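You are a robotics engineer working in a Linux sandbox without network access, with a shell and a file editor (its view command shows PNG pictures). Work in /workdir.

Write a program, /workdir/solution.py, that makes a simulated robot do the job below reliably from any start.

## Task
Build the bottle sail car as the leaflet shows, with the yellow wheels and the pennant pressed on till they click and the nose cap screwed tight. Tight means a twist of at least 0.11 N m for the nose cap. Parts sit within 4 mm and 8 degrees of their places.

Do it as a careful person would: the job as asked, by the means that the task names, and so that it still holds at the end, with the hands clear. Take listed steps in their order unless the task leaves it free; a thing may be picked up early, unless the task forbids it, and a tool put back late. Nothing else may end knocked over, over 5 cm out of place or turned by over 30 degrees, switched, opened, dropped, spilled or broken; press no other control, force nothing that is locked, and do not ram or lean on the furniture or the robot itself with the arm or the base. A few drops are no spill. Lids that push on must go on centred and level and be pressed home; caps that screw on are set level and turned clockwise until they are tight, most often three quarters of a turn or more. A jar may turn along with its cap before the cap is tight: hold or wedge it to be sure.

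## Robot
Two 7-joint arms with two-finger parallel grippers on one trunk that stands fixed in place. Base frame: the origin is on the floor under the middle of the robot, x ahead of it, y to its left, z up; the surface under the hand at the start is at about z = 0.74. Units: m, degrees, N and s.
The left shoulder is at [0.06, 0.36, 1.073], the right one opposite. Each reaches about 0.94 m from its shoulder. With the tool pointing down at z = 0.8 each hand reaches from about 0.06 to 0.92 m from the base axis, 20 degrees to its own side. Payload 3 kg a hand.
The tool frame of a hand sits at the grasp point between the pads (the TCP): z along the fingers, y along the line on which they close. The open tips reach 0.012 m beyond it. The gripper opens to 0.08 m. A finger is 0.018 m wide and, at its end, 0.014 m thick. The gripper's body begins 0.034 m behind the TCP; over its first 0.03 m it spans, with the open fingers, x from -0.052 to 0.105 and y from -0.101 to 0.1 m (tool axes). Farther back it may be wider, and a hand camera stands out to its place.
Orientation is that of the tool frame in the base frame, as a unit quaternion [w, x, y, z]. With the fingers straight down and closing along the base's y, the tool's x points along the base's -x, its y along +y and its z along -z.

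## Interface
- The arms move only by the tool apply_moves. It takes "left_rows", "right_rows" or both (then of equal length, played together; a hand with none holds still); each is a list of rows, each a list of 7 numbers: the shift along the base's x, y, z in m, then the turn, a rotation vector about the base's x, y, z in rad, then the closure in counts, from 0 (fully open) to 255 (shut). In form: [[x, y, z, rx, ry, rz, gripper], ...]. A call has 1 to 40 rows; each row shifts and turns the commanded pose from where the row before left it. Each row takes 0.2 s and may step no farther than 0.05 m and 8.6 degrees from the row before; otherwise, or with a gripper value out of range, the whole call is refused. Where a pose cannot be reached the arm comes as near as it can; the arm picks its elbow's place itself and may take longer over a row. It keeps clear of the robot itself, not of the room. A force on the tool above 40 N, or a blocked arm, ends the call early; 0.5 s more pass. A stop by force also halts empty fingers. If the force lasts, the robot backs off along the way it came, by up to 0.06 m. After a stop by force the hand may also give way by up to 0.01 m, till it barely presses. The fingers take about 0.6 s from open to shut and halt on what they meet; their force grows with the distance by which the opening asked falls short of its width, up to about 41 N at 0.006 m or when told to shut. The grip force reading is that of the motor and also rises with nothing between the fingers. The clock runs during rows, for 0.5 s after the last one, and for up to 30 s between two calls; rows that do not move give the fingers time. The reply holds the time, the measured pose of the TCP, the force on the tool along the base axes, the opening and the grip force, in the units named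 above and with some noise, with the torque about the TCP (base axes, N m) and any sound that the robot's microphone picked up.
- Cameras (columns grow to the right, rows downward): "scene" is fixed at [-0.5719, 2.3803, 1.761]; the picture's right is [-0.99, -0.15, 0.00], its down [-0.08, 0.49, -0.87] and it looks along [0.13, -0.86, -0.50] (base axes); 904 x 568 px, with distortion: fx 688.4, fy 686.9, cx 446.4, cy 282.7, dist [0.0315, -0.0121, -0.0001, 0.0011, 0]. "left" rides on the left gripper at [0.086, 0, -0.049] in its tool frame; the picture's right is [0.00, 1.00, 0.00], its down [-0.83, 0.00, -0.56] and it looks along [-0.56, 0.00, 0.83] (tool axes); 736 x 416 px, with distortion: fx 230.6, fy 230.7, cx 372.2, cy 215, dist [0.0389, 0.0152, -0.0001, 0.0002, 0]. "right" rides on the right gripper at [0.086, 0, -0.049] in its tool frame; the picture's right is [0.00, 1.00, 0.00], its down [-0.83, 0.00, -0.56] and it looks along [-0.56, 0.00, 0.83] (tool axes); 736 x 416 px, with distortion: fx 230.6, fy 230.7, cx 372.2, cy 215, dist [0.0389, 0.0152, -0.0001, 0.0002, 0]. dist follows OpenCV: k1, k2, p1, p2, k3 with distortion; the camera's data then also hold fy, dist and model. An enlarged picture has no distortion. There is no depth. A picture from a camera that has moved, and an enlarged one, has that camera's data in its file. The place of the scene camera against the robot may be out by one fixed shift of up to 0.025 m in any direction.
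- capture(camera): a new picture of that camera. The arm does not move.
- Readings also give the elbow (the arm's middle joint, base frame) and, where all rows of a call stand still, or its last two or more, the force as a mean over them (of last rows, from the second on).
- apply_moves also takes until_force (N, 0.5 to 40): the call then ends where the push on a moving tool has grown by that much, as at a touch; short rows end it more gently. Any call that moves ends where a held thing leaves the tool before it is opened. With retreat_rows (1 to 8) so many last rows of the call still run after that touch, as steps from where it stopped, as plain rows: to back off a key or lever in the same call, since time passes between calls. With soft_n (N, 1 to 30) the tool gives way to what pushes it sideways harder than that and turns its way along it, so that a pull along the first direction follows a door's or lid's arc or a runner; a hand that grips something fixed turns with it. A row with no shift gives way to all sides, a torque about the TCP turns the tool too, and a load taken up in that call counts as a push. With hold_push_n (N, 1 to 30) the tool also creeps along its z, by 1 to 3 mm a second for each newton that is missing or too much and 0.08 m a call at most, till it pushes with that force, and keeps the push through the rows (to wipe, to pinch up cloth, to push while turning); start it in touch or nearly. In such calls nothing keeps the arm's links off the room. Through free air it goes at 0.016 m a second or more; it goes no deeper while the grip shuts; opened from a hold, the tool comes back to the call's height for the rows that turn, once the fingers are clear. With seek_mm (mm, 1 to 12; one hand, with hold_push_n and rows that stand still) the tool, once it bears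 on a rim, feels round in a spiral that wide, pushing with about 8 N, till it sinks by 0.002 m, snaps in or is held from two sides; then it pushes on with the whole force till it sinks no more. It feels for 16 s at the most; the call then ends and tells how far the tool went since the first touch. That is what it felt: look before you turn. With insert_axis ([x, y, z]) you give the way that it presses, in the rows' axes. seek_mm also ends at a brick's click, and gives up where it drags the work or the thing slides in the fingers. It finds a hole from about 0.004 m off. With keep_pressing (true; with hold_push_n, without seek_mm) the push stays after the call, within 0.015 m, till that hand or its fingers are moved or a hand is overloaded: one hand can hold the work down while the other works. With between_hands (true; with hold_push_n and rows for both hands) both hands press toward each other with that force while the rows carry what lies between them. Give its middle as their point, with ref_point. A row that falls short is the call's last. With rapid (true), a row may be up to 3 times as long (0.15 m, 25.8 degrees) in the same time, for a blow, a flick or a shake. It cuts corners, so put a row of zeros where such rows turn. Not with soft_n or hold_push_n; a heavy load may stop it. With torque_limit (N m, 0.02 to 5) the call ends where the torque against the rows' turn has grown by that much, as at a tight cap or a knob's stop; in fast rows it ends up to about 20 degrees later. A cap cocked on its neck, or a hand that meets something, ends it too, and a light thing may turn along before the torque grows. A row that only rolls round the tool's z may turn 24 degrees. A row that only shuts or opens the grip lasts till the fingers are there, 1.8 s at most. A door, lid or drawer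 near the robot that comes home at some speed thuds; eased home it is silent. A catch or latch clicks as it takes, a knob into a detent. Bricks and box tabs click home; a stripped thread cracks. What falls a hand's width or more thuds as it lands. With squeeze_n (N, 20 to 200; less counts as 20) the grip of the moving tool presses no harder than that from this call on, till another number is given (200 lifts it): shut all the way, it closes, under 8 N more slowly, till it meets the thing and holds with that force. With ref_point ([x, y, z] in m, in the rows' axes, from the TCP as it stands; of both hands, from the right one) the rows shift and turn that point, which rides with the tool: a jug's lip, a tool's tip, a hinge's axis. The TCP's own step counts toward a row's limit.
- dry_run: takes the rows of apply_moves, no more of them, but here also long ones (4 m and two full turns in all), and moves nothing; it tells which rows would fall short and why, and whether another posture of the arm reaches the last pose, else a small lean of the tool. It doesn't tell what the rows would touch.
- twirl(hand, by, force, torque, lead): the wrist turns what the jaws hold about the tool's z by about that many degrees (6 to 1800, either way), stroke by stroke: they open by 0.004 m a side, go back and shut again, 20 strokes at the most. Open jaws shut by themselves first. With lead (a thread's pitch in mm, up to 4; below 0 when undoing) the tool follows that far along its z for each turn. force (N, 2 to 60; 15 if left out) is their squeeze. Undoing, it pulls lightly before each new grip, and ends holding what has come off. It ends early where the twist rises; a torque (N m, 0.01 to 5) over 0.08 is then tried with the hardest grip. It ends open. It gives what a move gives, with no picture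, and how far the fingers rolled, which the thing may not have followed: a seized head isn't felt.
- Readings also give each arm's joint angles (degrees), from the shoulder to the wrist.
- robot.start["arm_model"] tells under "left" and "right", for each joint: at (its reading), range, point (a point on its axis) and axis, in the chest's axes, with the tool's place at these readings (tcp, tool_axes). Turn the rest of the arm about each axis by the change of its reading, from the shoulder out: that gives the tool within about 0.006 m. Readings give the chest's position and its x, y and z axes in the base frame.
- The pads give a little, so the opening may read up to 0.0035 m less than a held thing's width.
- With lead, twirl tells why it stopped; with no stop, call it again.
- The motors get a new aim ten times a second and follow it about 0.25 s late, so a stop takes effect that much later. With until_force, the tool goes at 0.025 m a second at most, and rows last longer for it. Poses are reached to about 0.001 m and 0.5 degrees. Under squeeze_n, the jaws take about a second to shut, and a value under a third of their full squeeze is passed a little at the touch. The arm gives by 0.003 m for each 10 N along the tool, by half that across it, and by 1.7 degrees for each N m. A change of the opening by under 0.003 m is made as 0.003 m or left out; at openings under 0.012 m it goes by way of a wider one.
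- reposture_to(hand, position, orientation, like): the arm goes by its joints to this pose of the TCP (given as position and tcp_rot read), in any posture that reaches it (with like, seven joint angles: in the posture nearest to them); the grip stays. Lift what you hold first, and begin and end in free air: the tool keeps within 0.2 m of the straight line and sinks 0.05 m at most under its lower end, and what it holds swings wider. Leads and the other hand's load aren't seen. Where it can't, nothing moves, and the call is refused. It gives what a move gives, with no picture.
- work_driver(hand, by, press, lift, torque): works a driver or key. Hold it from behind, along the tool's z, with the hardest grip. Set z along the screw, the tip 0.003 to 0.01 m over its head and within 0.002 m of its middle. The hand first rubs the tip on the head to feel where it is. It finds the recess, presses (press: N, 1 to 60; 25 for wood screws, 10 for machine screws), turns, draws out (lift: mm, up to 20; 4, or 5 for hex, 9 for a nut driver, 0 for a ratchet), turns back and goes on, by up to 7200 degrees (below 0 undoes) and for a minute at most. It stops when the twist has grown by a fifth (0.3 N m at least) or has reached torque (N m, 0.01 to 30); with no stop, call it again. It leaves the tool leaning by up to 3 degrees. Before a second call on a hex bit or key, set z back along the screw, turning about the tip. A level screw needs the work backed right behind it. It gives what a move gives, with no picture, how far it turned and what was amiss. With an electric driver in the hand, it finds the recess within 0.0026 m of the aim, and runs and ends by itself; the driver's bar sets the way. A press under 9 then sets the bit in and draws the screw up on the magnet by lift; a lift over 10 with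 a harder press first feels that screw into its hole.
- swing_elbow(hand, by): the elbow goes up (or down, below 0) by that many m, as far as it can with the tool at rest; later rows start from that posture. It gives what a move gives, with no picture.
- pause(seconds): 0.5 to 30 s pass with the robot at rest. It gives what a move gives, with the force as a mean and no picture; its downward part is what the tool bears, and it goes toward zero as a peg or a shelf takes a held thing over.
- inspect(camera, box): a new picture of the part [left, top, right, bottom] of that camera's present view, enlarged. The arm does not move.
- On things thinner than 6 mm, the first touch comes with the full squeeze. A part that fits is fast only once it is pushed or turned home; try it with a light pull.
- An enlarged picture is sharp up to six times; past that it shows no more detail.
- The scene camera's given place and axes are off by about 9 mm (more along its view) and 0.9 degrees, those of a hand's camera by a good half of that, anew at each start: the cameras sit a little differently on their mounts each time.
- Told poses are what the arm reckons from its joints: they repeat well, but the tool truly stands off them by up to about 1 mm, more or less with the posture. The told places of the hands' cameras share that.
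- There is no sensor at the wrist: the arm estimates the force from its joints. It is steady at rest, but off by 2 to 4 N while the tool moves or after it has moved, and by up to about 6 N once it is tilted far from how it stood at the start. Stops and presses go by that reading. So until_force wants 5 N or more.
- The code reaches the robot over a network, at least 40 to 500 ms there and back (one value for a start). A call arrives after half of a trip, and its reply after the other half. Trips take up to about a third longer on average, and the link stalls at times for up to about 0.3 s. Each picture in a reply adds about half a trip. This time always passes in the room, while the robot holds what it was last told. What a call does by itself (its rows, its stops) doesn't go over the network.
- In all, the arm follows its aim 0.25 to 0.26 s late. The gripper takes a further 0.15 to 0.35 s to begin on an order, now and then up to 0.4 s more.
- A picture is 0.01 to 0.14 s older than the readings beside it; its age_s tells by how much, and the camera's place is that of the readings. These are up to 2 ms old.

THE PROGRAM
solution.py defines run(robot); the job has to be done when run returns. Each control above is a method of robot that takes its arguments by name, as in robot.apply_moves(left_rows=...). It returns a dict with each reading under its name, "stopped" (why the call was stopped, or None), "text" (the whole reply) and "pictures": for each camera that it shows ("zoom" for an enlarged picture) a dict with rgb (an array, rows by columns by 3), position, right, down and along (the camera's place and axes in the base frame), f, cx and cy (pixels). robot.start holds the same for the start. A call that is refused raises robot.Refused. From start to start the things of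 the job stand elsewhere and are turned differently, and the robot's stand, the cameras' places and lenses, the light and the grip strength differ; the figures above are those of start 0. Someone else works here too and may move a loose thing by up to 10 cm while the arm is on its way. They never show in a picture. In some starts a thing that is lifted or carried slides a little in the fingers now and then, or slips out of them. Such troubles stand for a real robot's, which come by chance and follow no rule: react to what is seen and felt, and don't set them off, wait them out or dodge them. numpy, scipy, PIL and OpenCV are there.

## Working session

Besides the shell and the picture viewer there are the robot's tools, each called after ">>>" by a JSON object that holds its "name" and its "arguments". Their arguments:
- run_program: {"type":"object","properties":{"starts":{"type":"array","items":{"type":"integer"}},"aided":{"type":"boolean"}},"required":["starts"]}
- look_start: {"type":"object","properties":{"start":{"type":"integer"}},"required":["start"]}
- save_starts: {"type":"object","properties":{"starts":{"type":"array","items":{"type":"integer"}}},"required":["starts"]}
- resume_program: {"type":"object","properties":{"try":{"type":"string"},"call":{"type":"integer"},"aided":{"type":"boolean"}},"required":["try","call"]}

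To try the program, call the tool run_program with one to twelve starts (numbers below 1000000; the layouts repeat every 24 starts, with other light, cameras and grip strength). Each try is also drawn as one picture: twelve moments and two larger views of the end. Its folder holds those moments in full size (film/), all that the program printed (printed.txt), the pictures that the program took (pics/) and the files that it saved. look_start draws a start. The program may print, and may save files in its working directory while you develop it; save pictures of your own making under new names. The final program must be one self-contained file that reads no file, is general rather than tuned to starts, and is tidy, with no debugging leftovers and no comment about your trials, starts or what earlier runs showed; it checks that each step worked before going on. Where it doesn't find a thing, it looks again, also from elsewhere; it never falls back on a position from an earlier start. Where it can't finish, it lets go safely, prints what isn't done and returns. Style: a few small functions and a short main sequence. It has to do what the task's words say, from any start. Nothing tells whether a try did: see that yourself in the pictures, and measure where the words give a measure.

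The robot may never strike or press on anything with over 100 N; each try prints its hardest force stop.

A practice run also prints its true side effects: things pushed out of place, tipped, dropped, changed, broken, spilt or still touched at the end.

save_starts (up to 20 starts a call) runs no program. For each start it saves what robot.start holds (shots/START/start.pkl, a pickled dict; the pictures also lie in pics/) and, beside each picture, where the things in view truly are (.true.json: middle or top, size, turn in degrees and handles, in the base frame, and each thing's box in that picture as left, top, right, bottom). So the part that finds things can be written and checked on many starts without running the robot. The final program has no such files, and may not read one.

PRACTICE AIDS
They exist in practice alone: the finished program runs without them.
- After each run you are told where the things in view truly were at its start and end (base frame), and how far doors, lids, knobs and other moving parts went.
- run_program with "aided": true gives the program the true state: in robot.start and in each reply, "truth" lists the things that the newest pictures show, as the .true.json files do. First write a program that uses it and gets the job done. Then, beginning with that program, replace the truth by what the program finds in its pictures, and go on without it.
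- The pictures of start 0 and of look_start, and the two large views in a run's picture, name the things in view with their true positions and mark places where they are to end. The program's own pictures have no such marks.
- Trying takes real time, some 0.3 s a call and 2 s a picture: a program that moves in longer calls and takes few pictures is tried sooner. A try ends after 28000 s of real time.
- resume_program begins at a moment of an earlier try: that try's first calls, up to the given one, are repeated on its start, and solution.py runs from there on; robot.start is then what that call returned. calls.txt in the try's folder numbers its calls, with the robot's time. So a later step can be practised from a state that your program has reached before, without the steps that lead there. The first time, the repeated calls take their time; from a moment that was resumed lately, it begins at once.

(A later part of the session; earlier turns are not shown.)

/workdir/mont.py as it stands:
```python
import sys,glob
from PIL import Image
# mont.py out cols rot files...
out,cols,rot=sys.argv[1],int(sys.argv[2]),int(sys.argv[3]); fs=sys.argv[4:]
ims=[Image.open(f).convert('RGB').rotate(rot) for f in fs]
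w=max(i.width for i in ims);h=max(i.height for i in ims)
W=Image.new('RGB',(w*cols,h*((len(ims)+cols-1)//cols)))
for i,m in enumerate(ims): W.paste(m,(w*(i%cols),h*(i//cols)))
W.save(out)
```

```bash
cd /workdir && ls runs | cut -d_ -f1 | uniq -c | awk '$1>2{printf "%s:%s ",$2,$1}'; echo; for r in $(ls runs | cut -d_ -f1 | uniq -c | awk '$1>3{print $2}'); do for d in runs/${r}_*; do echo -n "$d "; find $d -type f -newermt 2000-01-01 -printf '%TH:%TM:%.2TS\n' | sort | sed -n '1p;$p' | tr '\n' ' '; tail -1 $d/calls.txt; done; done; r=runs/033_start182; python mont.py /tmp/m.png 1 0 $r/fit125.jpg $r/fit131.jpg $r/fit133.jpg; grep -E "plan_meeting|-> plan|line_up" $r/log.txt | sed -n '/1447.3/,/1577.8/p' | cut -c1-220
```

```text
011:6 018:9 019:3 021:3 022:3 024:3 025:3 026:3 027:3 028:3 030:3 031:3 032:3 033:3 
runs/011_start0 21:21:45 21:22:08 6 12.1 s inspect
runs/011_start1 21:22:16 21:22:33 6 11.5 s inspect
runs/011_start2 21:22:15 21:22:31 6 10.2 s inspect
runs/011_start3 21:21:47 21:22:07 6 10.3 s inspect
runs/011_start4 21:21:47 21:22:09 6 11.6 s inspect
runs/011_start5 21:21:46 21:22:07 6 10.5 s inspect
runs/018_start25 22:38:56 22:39:46 24 9.7 s inspect
runs/018_start26 22:39:43 22:40:24 24 21.3 s inspect
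runs/018_start27 22:39:41 22:40:23 24 18.4 s inspect
runs/018_start28 22:38:52 22:39:49 24 19.8 s inspect
runs/018_start29 22:40:10 22:40:42 24 11.7 s inspect
runs/018_start30 22:39:39 22:40:18 24 16.8 s inspect
runs/018_start31 22:38:56 22:39:49 24 16.1 s inspect
runs/018_start32 22:39:40 22:40:16 24 13.2 s inspect
runs/018_start33 22:38:59 22:39:48 24 10.8 s inspect
1447.3   -> plan(inf) (4.3s)
1447.3 plan_meeting  pennant [ ] [                       ]
1447.3   -> plan(right c=7.98 w=40 at [ 778. -346.  756.] z[ 0.1 -0.3 -1. ] x[ 0.2 -0.9  0.3] -> [626.  -6. 911.] z[-0.6  0.6 -0.5] x[ 0.4 -0.4 -0.9]) (21.8s)
1530.3 line_up plan(left c=4.42 w=16 at [625.   7. 914.] z[ 0.5 -0.6 -0.6] x[ 0.7  0.7 -0. ] -> [647.  57. 945.] z[ 0.6 -0.8 -0. ] x[-0. -0. -1.]) pennant 
1549.2 line_up TROUBLE the mast is not where it was
1549.2   -> plan(inf) (3.6s)
1577.8 line_up plan(left c=3.56 w=16 at [ 440.  381. 1080.] z[ 0.2 -0.1 -1. ] x[-0.9  0.3 -0.2] -> [644.  53. 944.] z[ 0.6 -0.8 -0. ] x[-0.  0. -1.]) pennant 
```

View /tmp/m.png

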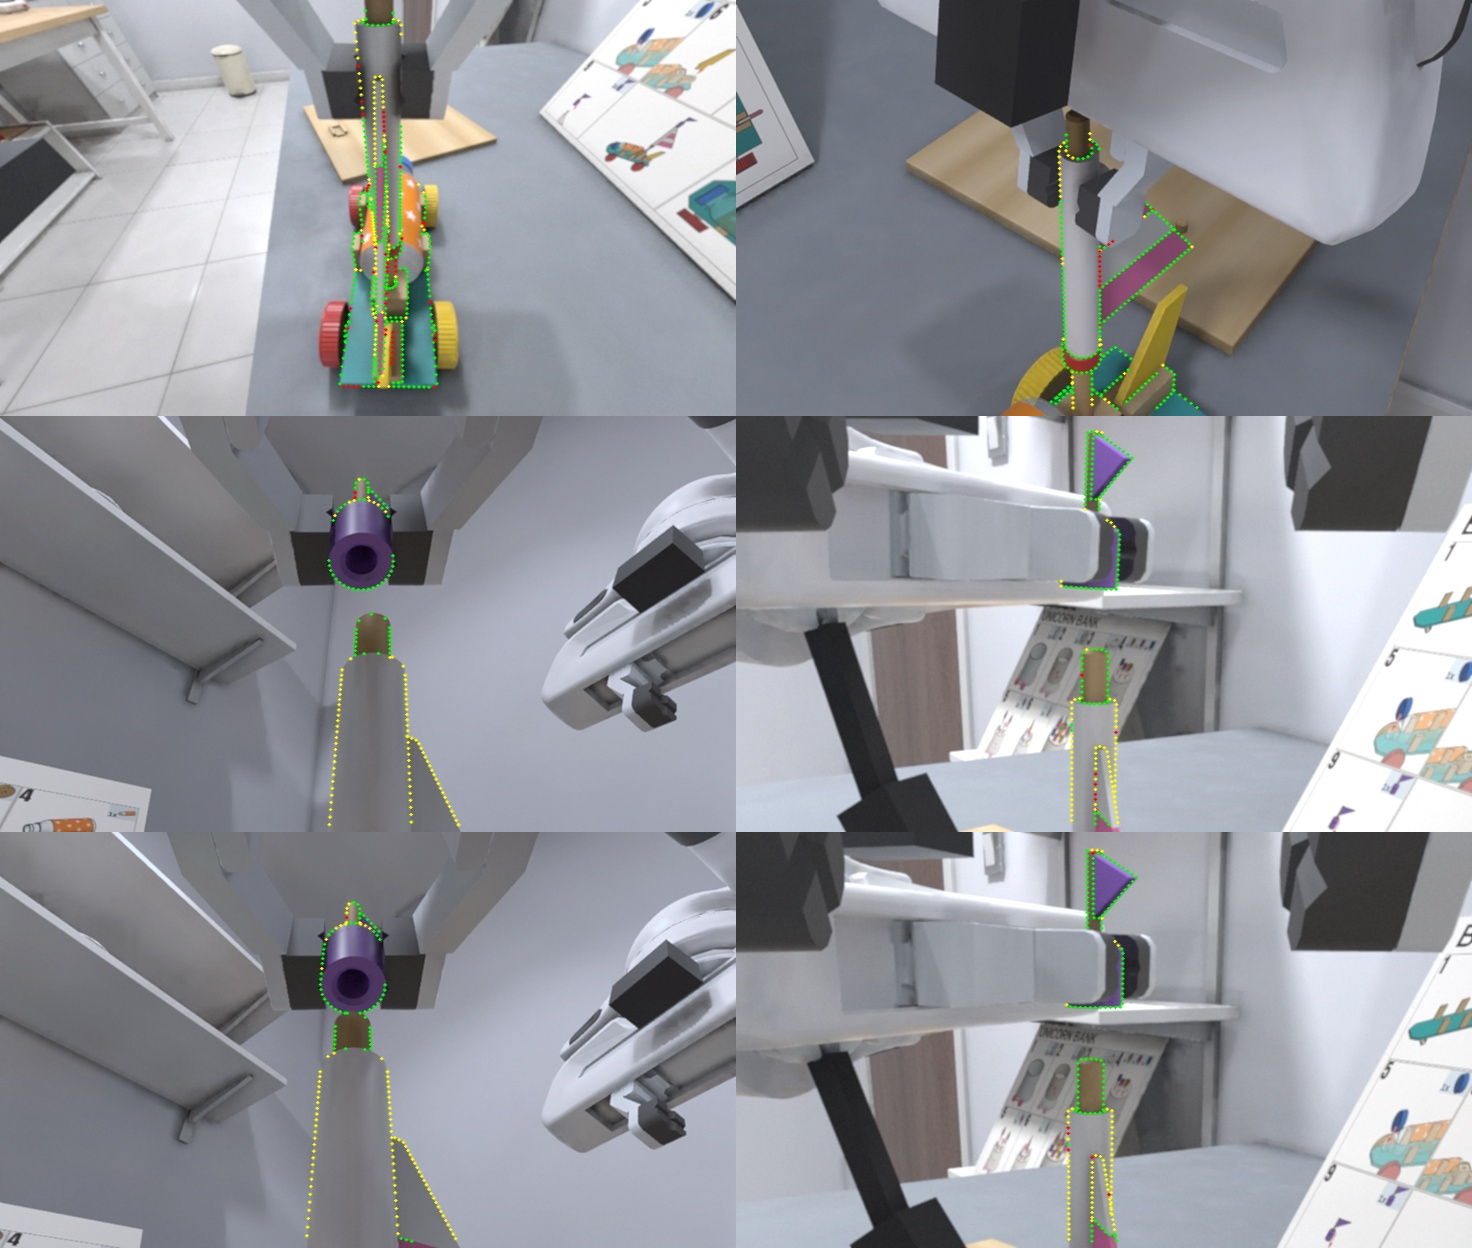

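```bash
cd /workdir && for s in 163 171 182; do echo == $s; grep -E "SAVED|[0-9] TROUBLE|nudge |plan_meeting|plan_regrip [a-z ]*\[|study|GONE|LODGED|set_right|check_over" runs/033_start$s/log.txt | cut -c1-50 | awk '{printf "%s | ", $0} END {print ""}' | sed 's/  */ /g; s/SAVED //g; s/ t=[0-9.]*//g; s/\[[] []*\]//g' | cut -c1-900; grep " stroke " runs/033_start$s/log.txt | awk '{printf "%s%s ", $4, ($5!=""?"*":"")}'; echo; grep FINAL runs/033_start$s/log.txt | tail -10 | cut -c14- | tr '\n' ' '; echo; done; t=$(grep " TROUBLE the jaws" runs/033_start163/log.txt | head -1 | awk '{print $1}'); awk -v t=$t '$1>t-35 && $1<t+1' runs/033_start163/log.txt | cut -c1-220;  t=$(grep " TROUBLE the right" runs/033_start163/log.txt | head -1 | awk '{print $1}'); awk -v t=$t '$1>t-30 && $1<t+1' runs/033_start163/log.txt | cut -c1-220
```

```text
== 163
 303.9 front_axle | 371.6 TROUBLE the jaws did not get round the cap | 371.6 front_axle | 377.4 GONE cap | 421.9 plan_regrip chassis  | 616.1 rear_wheel | 623.1 plan_regrip yellow wheel  | 763.6 front_wheel | 769.9 plan_regrip yellow wheel  | 930.4 bottle | 1034.0 cap | 1044.9 plan_regrip cap  | 1286.5 fin | 1347.8 mast | 1425.1 sail | 1495.9 pennant | 1505.8 study pennant | 1519.0 plan_regrip pennant  [ | 1519.0 plan_meeting pennant  [ | 1588.3 TROUBLE the right hand did not arrive: ther | 1588.3 pennant | 1665.4 check_over | 
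-0.10 0.04 -0.03 0.02 -0.04 0.01 0.05 0.18 0.10 -0.08 0.00 -0.02 0.11 -0.01 0.10 0.40 0.40* 
front axle [1.6 0.6] rear axle [1.5 0.1] rear wheel [0.1 0.3] front wheel [0.6 0.2] bottle [0.9 1.4] cap [0.9 0.2] fin [0.6 0.6] mast [1.2 1.2] sail [0.7 1.1] pennant [0.7 0.8] 
== 171
 329.6 front_axle | 419.4 plan_regrip chassis  | 626.2 rear_wheel | 634.3 plan_regrip yellow wheel  | 799.8 front_wheel | 805.9 plan_regrip yellow wheel  | 964.3 bottle | 1075.2 cap | 1308.4 fin | 1372.6 mast | 1437.9 sail | 1502.7 TROUBLE something slipped out of the right | 1505.8 sail | 1516.8 LODGED sail (np.float64(2.999999999999966 | 1594.2 pennant | 1605.3 study pennant | 1622.0 nudge pennant | 1622.0 plan_nudge pennant | 1664.0 plan_regrip pennant  [ | 1883.5 check_over | 1906.5 set_right pennant | 1973.5 set_right sail | 
-0.01 0.07 0.05 -0.02 0.06 -0.03 -0.04 0.09 -0.13 -0.02 -0.07 -0.02 0.14 -0.00 -0.02 0.40* 0.40* 0.40* 
front axle [0.8 0.1] rear axle [1.4 0. ] rear wheel [0.2 0. ] front wheel [0.7 0.5] bottle [1.1 1.3] cap [1.1 1.3] fin [0.9 0.5] mast [0.9 1.5] sail [0.6 0.6] pennant [0.4 2.4] 
== 182
 302.6 front_axle | 346.2 plan_regrip chassis  | 542.9 rear_wheel | 550.3 plan_regrip yellow wheel  | 716.4 front_wheel | 722.6 plan_regrip yellow wheel  | 873.7 bottle | 987.1 cap | 1195.6 fin | 1255.0 mast | 1327.2 sail | 1354.0 TROUBLE something slipped out of the right | 1356.9 sail | 1437.2 pennant | 1447.3 plan_regrip pennant  [ | 1447.3 plan_meeting pennant  [ | 1549.2 TROUBLE the mast is not where it was | 1549.2 pennant | 1592.5 TROUBLE the mast is not where it was | 1592.5 pennant | 1629.0 TROUBLE the mast is not where it was | 1629.0 pennant | 1672.8 TROUBLE the mast is not where it was | 1672.8 pennant | 1770.0 TROUBLE the mast is not where it was | 1779.0 pennant | 1820.1 TROUBLE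 the mast is not where it was | 1820.1 pennant | 1884.2 TROUBLE the mast is not where it was | 1892.6 pennant | 1945.2 TROUBLE the mast is not where it was | 1951.0 pennant | 2021.6 TROUBLE the mast 
-0.06 0.04 -0.01 0.12 0.16 -0.06 0.10 0.07 -0.01 -0.03 -0.09 -0.01 0.03 -0.02 0.09 0.40* 0.40* 0.40* 

 339.6   fit#41 (0.3s) bottle 0.96/82 d=[ 0.7 -0.1 -0.2 -0.1  0.2 -0.2]
 342.5      l 8 {'until_force': 7} [646.9 597.8 870.1] w25.5 F [2.2 1.2 0.8] M [0.0, 0.3, 0.07]  
 342.5 let_go left
 345.1   fit#42 (0.5s) bottle 0.88/86 d=[-3.3 -0.8  0.3 -0.1 -0.1 -4.3]
 345.1 fetch  cap 
 345.1 grasp plan(right c=0.42 w=32 at [606.  -5. 759.] z[-0.  0. -1.] x[ 0.3 -1.  -0. ] -> [ 620. -465.  759.] z[ 0. -0. -1.] x[-0.3  1.  -0. ]) cap
 362.9   fit#43 (0.5s) cap 1.00/285 d=[-1.4 -0.9 -0.1  0.2  0.2  1.9]
 367.0      r 6 {'until_force': 8} [604.7  -5.9 758.6] w50.0 F [1.8 0.4 2.3] M [0.08, 0.06, 0.04]  
 368.5      r 1 {'squeeze_n': 200} [604.8  -6.1 758.4] w0.0 F [1.  0.8 2. ] M [0.02, -0.01, 0.07]  
 371.6 grasp TROUBLE the jaws did not get round the cap
 371.6 fetch TROUBLE the jaws did not get round the cap
 371.6 make_room TROUBLE the jaws did not get round the cap
 371.6 TROUBLE the jaws did not get round the cap
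 371.6 recover 
 371.6 SAVED front_axle t=371.60
 371.6 survey 
1570.2   fit#136 (0.4s) pennant 0.97/159 d=[-0.2 -0.   0.8  0.2 -0.5  0.1]
1570.2 grasp plan(left c=2.49 w=16 at [622. -11. 922.] z[-0.3 -0.2 -0.9] x[-0.1  1.  -0.2] -> [651.  38. 942.] z[ 0.1 -1.  -0.2] x[ 0.  -0.2  1. ]) pennant
1579.6   fit#137 (0.9s) pennant 0.97/361 d=[-1.   1.1 -2.4 -0.3  0.3 -0.5]
1583.9      l 6 {'until_force': 8} [621.3 -10.  919.5] w33.4 F [ 5.2 -1.4  0.8] M [0.08, 0.53, -0.24]  
1585.2      l 1 {'squeeze_n': 200} [621.3  -9.4 919.3] w14.8 F [4.6 1.6 1.9] M [0.0, 0.46, -0.33]  
1585.2 let_go right 7
1588.3 fetch TROUBLE the right hand did not arrive: there is no clear way
1588.3 TROUBLE the right hand did not arrive: there is no clear way
1588.3 recover 
1588.3 set_aside left
1588.3   fit#138 (0.4s) pennant 0.96/156 d=[ 0.3  0.4  0.6  0.1 -0.3  0.1]
1588.3 plan_rest  pennant [] 
1588.3   -> plan(inf) (5.3s)
1588.3 SAVED pennant t=1588.30
1588.3 survey 
```

```bash
cd /workdir && wc -l src/*.py && cat mk.py && cat dev.py && grep -n "log(\|state(\|save(\|resume\|cell.ready\|\.ready\|six" src/*.py
```

```text
   149 src/a_geometry.py
   167 src/b_parts.py
   231 src/c_vision.py
   259 src/d_arms.py
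   519 src/e_planning.py
    85 src/f_measuring.py
   262 src/g_finding.py
   213 src/h_handling.py
   298 src/i_assembly.py
    86 src/j_main.py
  2269 total
# mk.py [final | exp.py [state.pkl]]
import sys,glob,base64,json,os
src=''.join(open(f).read() for f in sorted(glob.glob('src/?_*.py')))
if sys.argv[1:2]!=['final']:
    src+=open('dev.py').read()
    if len(sys.argv)>2: src+='\nSTATE=%r\n'%[(json.load(open(os.path.dirname(f)+'/pics/000_left.json'))['position'],int(f.split('start')[1].split('/')[0]),base64.b64encode(open(f,'rb').read())) for f in sys.argv[2:]]
    if len(sys.argv)>1: src+=open(sys.argv[1]).read()
open('solution.py','w').write(src)


# ======== dev only
import pickle, base64, time, os
np.set_printoptions(precision=1, suppress=True, linewidth=200)
_N=[0]; _CELL=[None]; _LOG=[None]
def log(*a):
    if _LOG[0] is None: _LOG[0]=open('log.txt' if 'Fake' not in globals() else '/tmp/log.txt','w')
    print('%6.1f'%(_CELL[0].reply['t'] if _CELL[0] else 0),*a,file=_LOG[0],flush=True)
def six(T): return step_between(np.eye(4),T)
def draw(view,things,scene):
    im=(np.clip(view.rgb,0,1)**0.85*255).astype(np.uint8).copy()
    bodies=[b for t in {*scene,*things} for b in t.bodies()]
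    for t in things:
        m=Match(view,t,1.0,bodies)
        for p,o,s in zip(view.pixels(moved(t.pose,m.points)),m.offsets,m.strengths):
            ok=abs(o)<max(1.2,0.6*m.scale)
            cv2.circle(im,tuple((p*16).round().astype(int)),16,(0,255,0) if ok and s>0.2 else (255,255,0) if ok else (255,0,0),-1,cv2.LINE_AA,4)
    return im[::-1,::-1]
_fit=fit
def fit(doubts,views,scene,reach,*a,**k):
    before=[t.pose for t in doubts]; t0=time.process_time()
    if _CELL[0] is not None and not getattr(fit,'quiet',False) and 'Fake' not in globals():
        T=list({*scene,*doubts}); ix=lambda c: T.index(c) if c in T else None
        loose=a[0] if a else ()
        pickle.dump(dict(things=[(t.kind.name,t.pose,ix(t.carrier)) for t in T],doubts=[(ix(t),d) for t,d in doubts.items()],reach=reach,play=tuple(a[1]),wider=a[2] if len(a)>2 else None,
            views=[dict(told=v.told,camera=v.camera,f=v.f,centre=v.centre,loose=v in loose,gains=getattr(v,'gains',np.ones(3)),blockers=[(s.corners,p) for s,p in v.blockers]) for v in views]),open(f'fit{_N[0]+1:03d}.pkl','wb'))
    r=_fit(doubts,views,scene,reach,*a,**k)
    if _CELL[0] is not None and not getattr(fit,'quiet',False):
        _N[0]+=1; dt=time.process_time()-t0
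        log(f'  fit#{_N[0]} ({dt:.1f}s)',*[f'{t.kind.name} {s.sum()/max(len(s),1):.2f}/{len(s)} d={step_between(b,t.pose)}' for t,b,s in zip(doubts,before,r[1])])
        cv2.imwrite(f'fit{_N[0]:03d}.jpg',np.hstack([draw(v,list(doubts),scene) for v in views[-2:]])[...,::-1])
    return r
_V=[]
def vdict(v): return dict(told=v.told,camera=v.mounted,f=v.f,centre=v.centre,gains=v.gains,blockers=[(s.corners,p) for s,p in v.blockers])
_vi=View.__init__
def _v(self,picture,mount=np.eye(4),gains=np.ones(3),blockers=()): _vi(self,picture,mount,gains,blockers); self.gains=gains; _V.append(self); del _V[:-4]
View.__init__=_v
_POST=open('postures.txt' if 'Fake' not in globals() and not os.path.exists('src') else '/dev/null','w')
_call=Cell.call; _init=Cell.__init__
def _i(self,robot): _init(self,robot); _CELL[0]=self; self.n=0
class Cap(Exception): pass
TIME_CAP=3000
def _c(self,control,**a):
    if self.reply['t']>TIME_CAP and 'Fake' not in globals(): raise Cap()
    if control=='swing_elbow': log('swing from',getattr(self,a['hand']).posture,place_of(getattr(self,a['hand']).pose))
    try: _call(self,control,**a)
    except Trouble: log('SLIP/REFUSED',self.reply['text'][-200:].replace('\n',' | ')); raise
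    r=self.reply
    if 'Fake' not in globals():
        for h in self.hands:
            if h.side+'_rows' in a: print(h.side,r['t'],*h.posture,*h.pose[:3].ravel().round(4),*h.force,*h.torque,*h.other.force,*h.other.torque,file=_POST,flush=True)
    extra={k:v for k,v in r.items() if k not in ('stops so far','text','pictures','t','stopped','truth') and not k.startswith(('left','right','chest'))}
    opts={k:v for k,v in a.items() if not k.endswith('_rows')}
    if control=='swing_elbow': log('SWING',a,getattr(self,a['hand']).posture,'sag %.0f'%getattr(self,a['hand']).sag(getattr(self,a['hand']).posture,getattr(self,a['hand']).pose),place_of(getattr(self,a['hand']).pose),r['text'][:100].replace('\n',' | '))
    if 'click' in r.get('text','') or 'crack' in r.get('text','') or 'thud' in r.get('text',''): log('TEXT',r['text'][-300:].replace('\n',' | '))
    if r['stopped'] or extra or opts:
        for h in self.hands:
            if h.side+'_rows' in a: log('    ',h.side[0],len(a[h.side+'_rows']),opts,place_of(h.pose),'w%.1f'%h.width,'F',h.force,'M',r[h.side+'_torque'],r['stopped'] or '',extra or '')
_ask=Cell.ask
def _a(self,control,**a):
    r=_ask(self,control,**a)
    if control=='dry_run' and 'short' in r['text']: log('   DRY',len(list(a.values())[0]),r['text'][:170])
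    return r
Cell.ask=_a; Cell.__init__=_i; Cell.call=_c
KINDS={k.name:k for k in list(globals().values()) if isinstance(k,Kind)}; KINDS.update({k.holder.name:k.holder for k in KINDS.values() if k.holder})
def show(a):
    if isinstance(a,Thing): return a.kind.name
    if isinstance(a,Hand): return a.side
    if isinstance(a,Plan): return 'plan(inf)' if a.hand is None else f'plan({a.hand.side} c={a.cost:.2f} w={a.width} at {place_of(a.start).round()} z{a.start[:3,2]} x{a.start[:3,0]} -> {place_of(a.end).round()} z{a.end[:3,2]} x{a.end[:3,0]})'
    if isinstance(a,np.ndarray) and a.shape==(4,4): return f'pose{place_of(a).round()} h{heading(a[:3,0]):.0f}'
    if isinstance(a,(str,int,float,bool)): return str(a)
    if isinstance(a,(list,tuple)) and not isinstance(a,Seat): return '['+' '.join(map(show,a))+']'
    return ''
def traced(name):
    f=globals()[name]
    def g(*a,**k):
        log(name,*[show(x) for x in a]); t=time.process_time()
        try: r=f(*a,**k)
        except Trouble as e: log(name,'TROUBLE',e); raise
        if name.startswith(('plan_')): log('  ->',show(r),'(%.1fs)'%(time.process_time()-t))
        return r
    globals()[name]=g
for _n in 'set_right check_over nudge study plan_meeting plan_rest plan_nudge lower set_aside station make_room line_up slide_in press_on empty_hands set_down grasp put let_go fetch hold plan_regrip plan_work_place insert press screw_on calibrate survey recover look_round'.split():
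    if _n in globals(): traced(_n)
def quiet(name):
    f=globals()[name]
    def g(*a,**k):
        fit.quiet=True; t=time.process_time(); real=name=='recognise' and 'Fake' not in globals() and _CELL[0]
        if real:
            _N[0]+=1; rec=dict(things=[(t.kind.name,t.pose) for t in a[0].things],cand=[t.kind.name for t in a[1]],place=a[2],table=(a[0].table,a[0].table_half),play=np.max([h.play for h in a[0].hands],axis=0),own=len(a[3])); _V[:]=a[3]
        try: r=f(*a,**k)
        finally: fit.quiet=False
        if real:
            pickle.dump(dict(rec,views=[vdict(v) for v in _V]),open(f'rec{_N[0]:03d}.pkl','wb'))
            if _CELL[0].reply['t']>330 or not r or r.vague: cv2.imwrite(f'fit{_N[0]:03d}.jpg',np.hstack([draw(v,[r] if r else [],a[0].things) for v in _V[:2]])[...,::-1])
        if name=='recognise' and _CELL[0]: log('  recognise#%d'%_N[0],a[1][0].kind.colour,a[2].round(),'->',r and (r.kind.name,r.middle.round().tolist(),r.pose[2,:3].round(2).tolist(),round(heading(r.pose[:3,0])),'vague'*bool(r.vague)),'%.1fs'%(time.process_time()-t))
        elif name!='recognise' and not r: log('  GONE',a[1].kind.name)
        return r
    globals()[name]=g
quiet('recognise'); quiet('still_there')
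_lodges=lodges
def lodges(cell,part):
    r=_lodges(cell,part)
    if r: log('  LODGED',part.kind.name,standing(cell,part,cell.next_seat))
    return r
def state(h,tag=''): log(tag,h.side,place_of(h.pose),'w%.1f'%h.width,'F',h.force,'M',h.cell.reply[h.side+'_torque'])
def save(cell,name):
    idx=lambda c: None if c is None else c.side if isinstance(c,Hand) else cell.things.index(c)
    d=dict(things=[(t.kind.name,t.offset,idx(t.carrier),{k:v for k,v in t.__dict__.items() if k not in ('kind','offset','carrier')}) for t in cell.things],reply={k:v for k,v in cell.reply.items() if k not in('pictures','text','arm_model','truth')},hands=[(h.closure,h.mount,h.gains) for h in cell.hands],built={k:idx(v) for k,v in cell.built.items() if v in cell.things},table=(cell.table,cell.table_half))
    pickle.dump(d,open(f'/tmp/fs/{cell.robot.n}_{name}.pkl' if 'Fake' in globals() else f'state_{name}.pkl','wb'))
    log('SAVED',name,'t=%.2f'%cell.reply['t'])
def resume(cell):
    if 'STATE' in globals():
        p=np.array(cell.robot.start['pictures']['left']['position']); q,cell.tag,b=min(STATE,key=lambda s:np.abs(p-s[0]).sum()); restore(cell,b); cell.ready=True; log('RESUMED',cell.tag)
def restore(cell,blob):
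    d=pickle.loads(base64.b64decode(blob))
    cell.things=[Thing(KINDS[n] if n in KINDS else holder_kind(KINDS[n.replace(' holder','')]),o) for n,o,c,e in d['things']]
    for t,(n,o,c,e) in zip(cell.things,d['things']):
        t.carrier=None if c is None else getattr(cell,c) if isinstance(c,str) else cell.things[c]; t.__dict__.update(e)
    for h,(c,m,g) in zip(cell.hands,d['hands']): h.closure,h.mount,h.gains=c,m,g; h.gripping=c==255
    cell.lost=[]; cell.parts=[t for t in cell.things if t.kind in KIT]
    for h in cell.hands: h.play=TRUED
    for t in cell.things: t.vague=getattr(t,'vague',False)
    if 'built' in d: cell.built={k:cell.things[v] for k,v in d['built'].items()}; cell.table,cell.table_half=d['table']
def peek(cell,pose):
    if 'Fake' in globals(): return
    _N[0]+=1; vs=[h.view(place_of(pose),35) for h in cell.hands]; log('  peek#%d'%_N[0])
    cv2.imwrite(f'fit{_N[0]:03d}.jpg',np.hstack([draw(v,[],[]) for v in vs])[...,::-1])

_run=run
def run(robot):
    try: _run(robot)
    except Cap: print('DEV CAP; not done:',[n for n in SEATS if n not in _CELL[0].built])
src/d_arms.py:197:        self.table, self.table_half, self.clicks, self.shunned, self.ready = np.eye(4), 2000.0, 0, [], False
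src/e_planning.py:15:    """The middles of balls along an arm: six for forearm and wrist, and then the hand's."""
src/i_assembly.py:83:            log("stands", out, off)
src/i_assembly.py:112:        log("push", pushed, "out %.1f off %.1f" % standing(cell, part, seat), "F %.1f" % ((hand.force - idle) @ way), hand.force - idle, hand.other.force)
src/i_assembly.py:121:    state(hand, "eased")
src/i_assembly.py:196:        log("stroke", len(twists), "%.2f" % twists[-1], stop or "")
src/i_assembly.py:221:    log("cap stands", standing(cell, cap, seat))
src/i_assembly.py:233:    log("cap ends", standing(cell, cap, seat), six(cap.offset))
src/i_assembly.py:292:        for name in cell.built: name in SEATS and log("FINAL", name, misfit(cell.built[name], cell.seat_pose(SEATS[name])))
src/j_main.py:43:        save(cell, name.replace(" ", "_"))
src/j_main.py:61:            log("TROUBLE", trouble)
src/j_main.py:78:    resume(cell)
src/j_main.py:83:    checked = all(persist(cell, *step) for step in steps[2 * cell.ready:])
```

```bash
cd /workdir && cat src/f_measuring.py && cat src/j_main.py
```

```text
# ---------------------------------------------------------------- measuring

FLAT, RESTING, LEANING = np.array([[10, 10, 0.03, 0.02, 0.02, 10], [8, 8, 1, 0.7, 0.7, 10], [8, 8, 5, 10, 10, 10]])
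GRIPPED, SLID = np.array([[4, 1, 4, 2, 6, 2], [10, 1, 10, 6, 25, 6]])
PLAY = {AXLE: [0.25, 0.25, 3, 0.3, 0.3, 0], BOTTLE: [0.5, 0.5, 2, 0.5, 0.5, 0], MAST: [0.2, 0.2, 0.5, 1, 1, 0],
        CAP: [0.4, 0.4, 3, 1, 1, 0], SAIL: [0.5, 0.5, 1, 0.5, 0.5, 10], PENNANT: [0.3, 0.3, 1, 0.5, 0.5, 10]}


def family(thing):
    """A thing and the parts that it rides on."""
    return [thing] + (family(thing.carrier) if isinstance(thing.carrier, Thing) else [])


def doubt(thing):
    """A frame, and how far a thing may be off along and about its axes: as a rule, and at the worst."""
    if thing.carrier is None:
        return shift(*thing.middle), RESTING, LEANING
    if isinstance(thing.carrier, Hand):
        return thing.carrier.pose, GRIPPED, SLID
    play = np.array(PLAY.get(thing.kind, [0.3, 0.3, 1, 0.5, 0.5, 1]))
    return thing.pose, play, 4 * play


def measure(hands, things, points=None):
    """Fits things to a new picture from each of the hands. The first one has to be found, and the rest together."""
    first, before = things[0], things[0].pose
    views = [hand.view(first.corners if points is None else points) for hand in hands]
    _, hits = fit({thing: doubt(thing)[:2] for thing in things}, views, hands[0].cell.things, (2, 5, 12), views[1:],
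                  hands[-1].play, doubt(first)[2])
    if not first.carrier and not holder_of(hands[0].cell, first):
        first.vague |= max(misfit(first, before) / (5, 8)) > 1 and share_of(hits[0]) < 0.85
    for thing, found in zip(things, (hits[0], np.concatenate([[]] + hits[1:]))):
        needed = 0.38 * len(found) - (12 if isinstance(thing.carrier, Hand) else 5)
        if found.sum() < max(needed, 6 * (thing is first and not first.carrier)):
            thing.vague = True
            raise Trouble(f"the {thing.kind.name} is not where it was")


def calibrate(hand, distances, elevations):
    """Finds how the camera sits on the hand, from several views of the chassis."""
    cell, car, views = hand.cell, hand.cell.car, []
    for distance in distances:
        eyes = [place_of(view.camera) for view in views]
        if take_vantage(hand, car.middle, distance, avoid=eyes, elevations=elevations, targets=[car]):
            views.append(hand.view(car.corners, 10 + 2 * hand.play[2]))
            car.pose = settled(cell, car, swung(car.pose, Z, Z))
            fit({car: (shift(*car.middle), FLAT)}, views, cell.things, (4, 12, 30), views, UNTRUED)
            if not shows(views[-1], car, cell.things, 0.45):
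                raise Trouble("the chassis is not where it was")
    if len(views) < len(distances) - 1:
        raise Trouble(f"the {hand.side} camera finds no view of the chassis")
    hand.mount, hand.play = inv(views[0].told) @ views[0].camera, TRUED
    park(hand)


def misfit(thing, pose):
    """How far a thing is from a pose: distance and angle, leaving aside any spin that doesn't show."""
    return gap_between(thing.pose, spun_like(thing.kind, pose, thing.pose))


def spun_like(kind, pose, model):
    """A pose that is as good as the given one and turned as nearly as can be like the model."""
    if not kind.spins:
        return pose
    turned = swung(model, Z, pose[:3, 2])
    return shift(*place_of(pose) - place_of(turned)) @ turned


def tool_for(thing, pose, near):
    """The tool's pose, near a given one, that brings a held thing into a pose."""
    return spun_like(thing.kind, pose, near @ thing.offset) @ inv(thing.offset)


def way_out(cell, seat):
    return Z if seat.kind is BOTTLE else cell.seat_pose(seat)[:3, 2]


def standing(cell, part, seat):
    """How far a part is out of its seat, and how far its tip is off the seat's line."""
    home, way = cell.seat_pose(seat), way_out(cell, seat)
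    tip = (0, 0, part.kind.corners[:, 2].min())
    away = moved(part.pose, tip) - moved(home, tip)
    return away @ way, np.linalg.norm(np.cross(away, way))


# ---------------------------------------------------------------- the job

PATIENCE = 1200  # for how many seconds a step is tried again


def set_aside(hand):
    """Sets the part in a hand down, to be taken another way. It is kept only if there is no proper way to do so."""
    cell, thing = hand.cell, hand.held
    thing.shunned.append(grips_on(thing)[-1].tool)
    try:
        measure([hand], [thing])
        if (plan := plan_rest(cell, thing, [Holding(hand)], thing.middle[:2])).hand:
            put(plan, thing)
    except Trouble as trouble:
        print(trouble)
        if hand.held:
            lower(hand)


def recover(cell):
    """Backs both hands out of whatever was under way."""
    for hand in cell.hands:
        if hand.held and hand.width < 1.5:
            cell.lose(hand.held)
        if hand.held and hand.way_back is not None:
            hand.go(hand.way_back, 3, 2)
            hand.way_back = None
    for hand in sorted(cell.hands, key=lambda hand: hand.held is cell.car):
        if hand.held is cell.car:
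            lower(hand)
        elif hand.gripping and not hand.held:
            let_go(hand)
    for hand in cell.hands:
        if hand.held:
            set_aside(hand)


def fill(cell, name):
    """Fills a seat, unless that is done."""
    if name not in cell.built:
        save(cell, name.replace(" ", "_"))
        survey(cell)
        {AXLE: fit_axles, WHEEL: fit_wheel, CAP: fit_cap}.get(SEATS[name].kind, fit_from_above)(cell, name)


def persist(cell, step, *arguments):
    """Does a step, and after trouble backs off and does it again. Tells whether it worked in the end."""
    deadline = cell.reply["t"] + PATIENCE
    for attempt in range(10):
        if cell.reply["t"] > deadline:
            break
        try:
            if attempt:
                recover(cell)
            step(cell, *arguments)
            return True
        except Trouble as trouble:
            print(f"{trouble}; backing off")
            log("TROUBLE", trouble)
            if isinstance(trouble, NoRoom) or attempt % 4 == 3:
                cell.shunned.append(stand_of(cell.car))
    return False


def stand_clear(cell):
    """Leaves the hands empty, open and away from the car."""
    for hand in cell.hands:
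        if hand.held:
            lower(hand)
    for hand in cell.hands:
        park(hand)


def run(robot):
    cell = Cell(robot)
    resume(cell)
    steps = [(get_bearings, KIT[:3], (400, 380, 360, 340), (55, 70)),
             (get_bearings, KIT, (320, 300, 280, 170, 150), (30, 45, 65)),
             *((fill, name) for name in SEATS),
             (check_over,)]
    checked = all(persist(cell, *step) for step in steps[2 * cell.ready:])
    persist(cell, stand_clear)
    missing = [name for name in SEATS if name not in cell.built] + ["the last check"] * (not checked)
    print("Not done: " + ", ".join(missing) if missing else "The sail car is built.")
```

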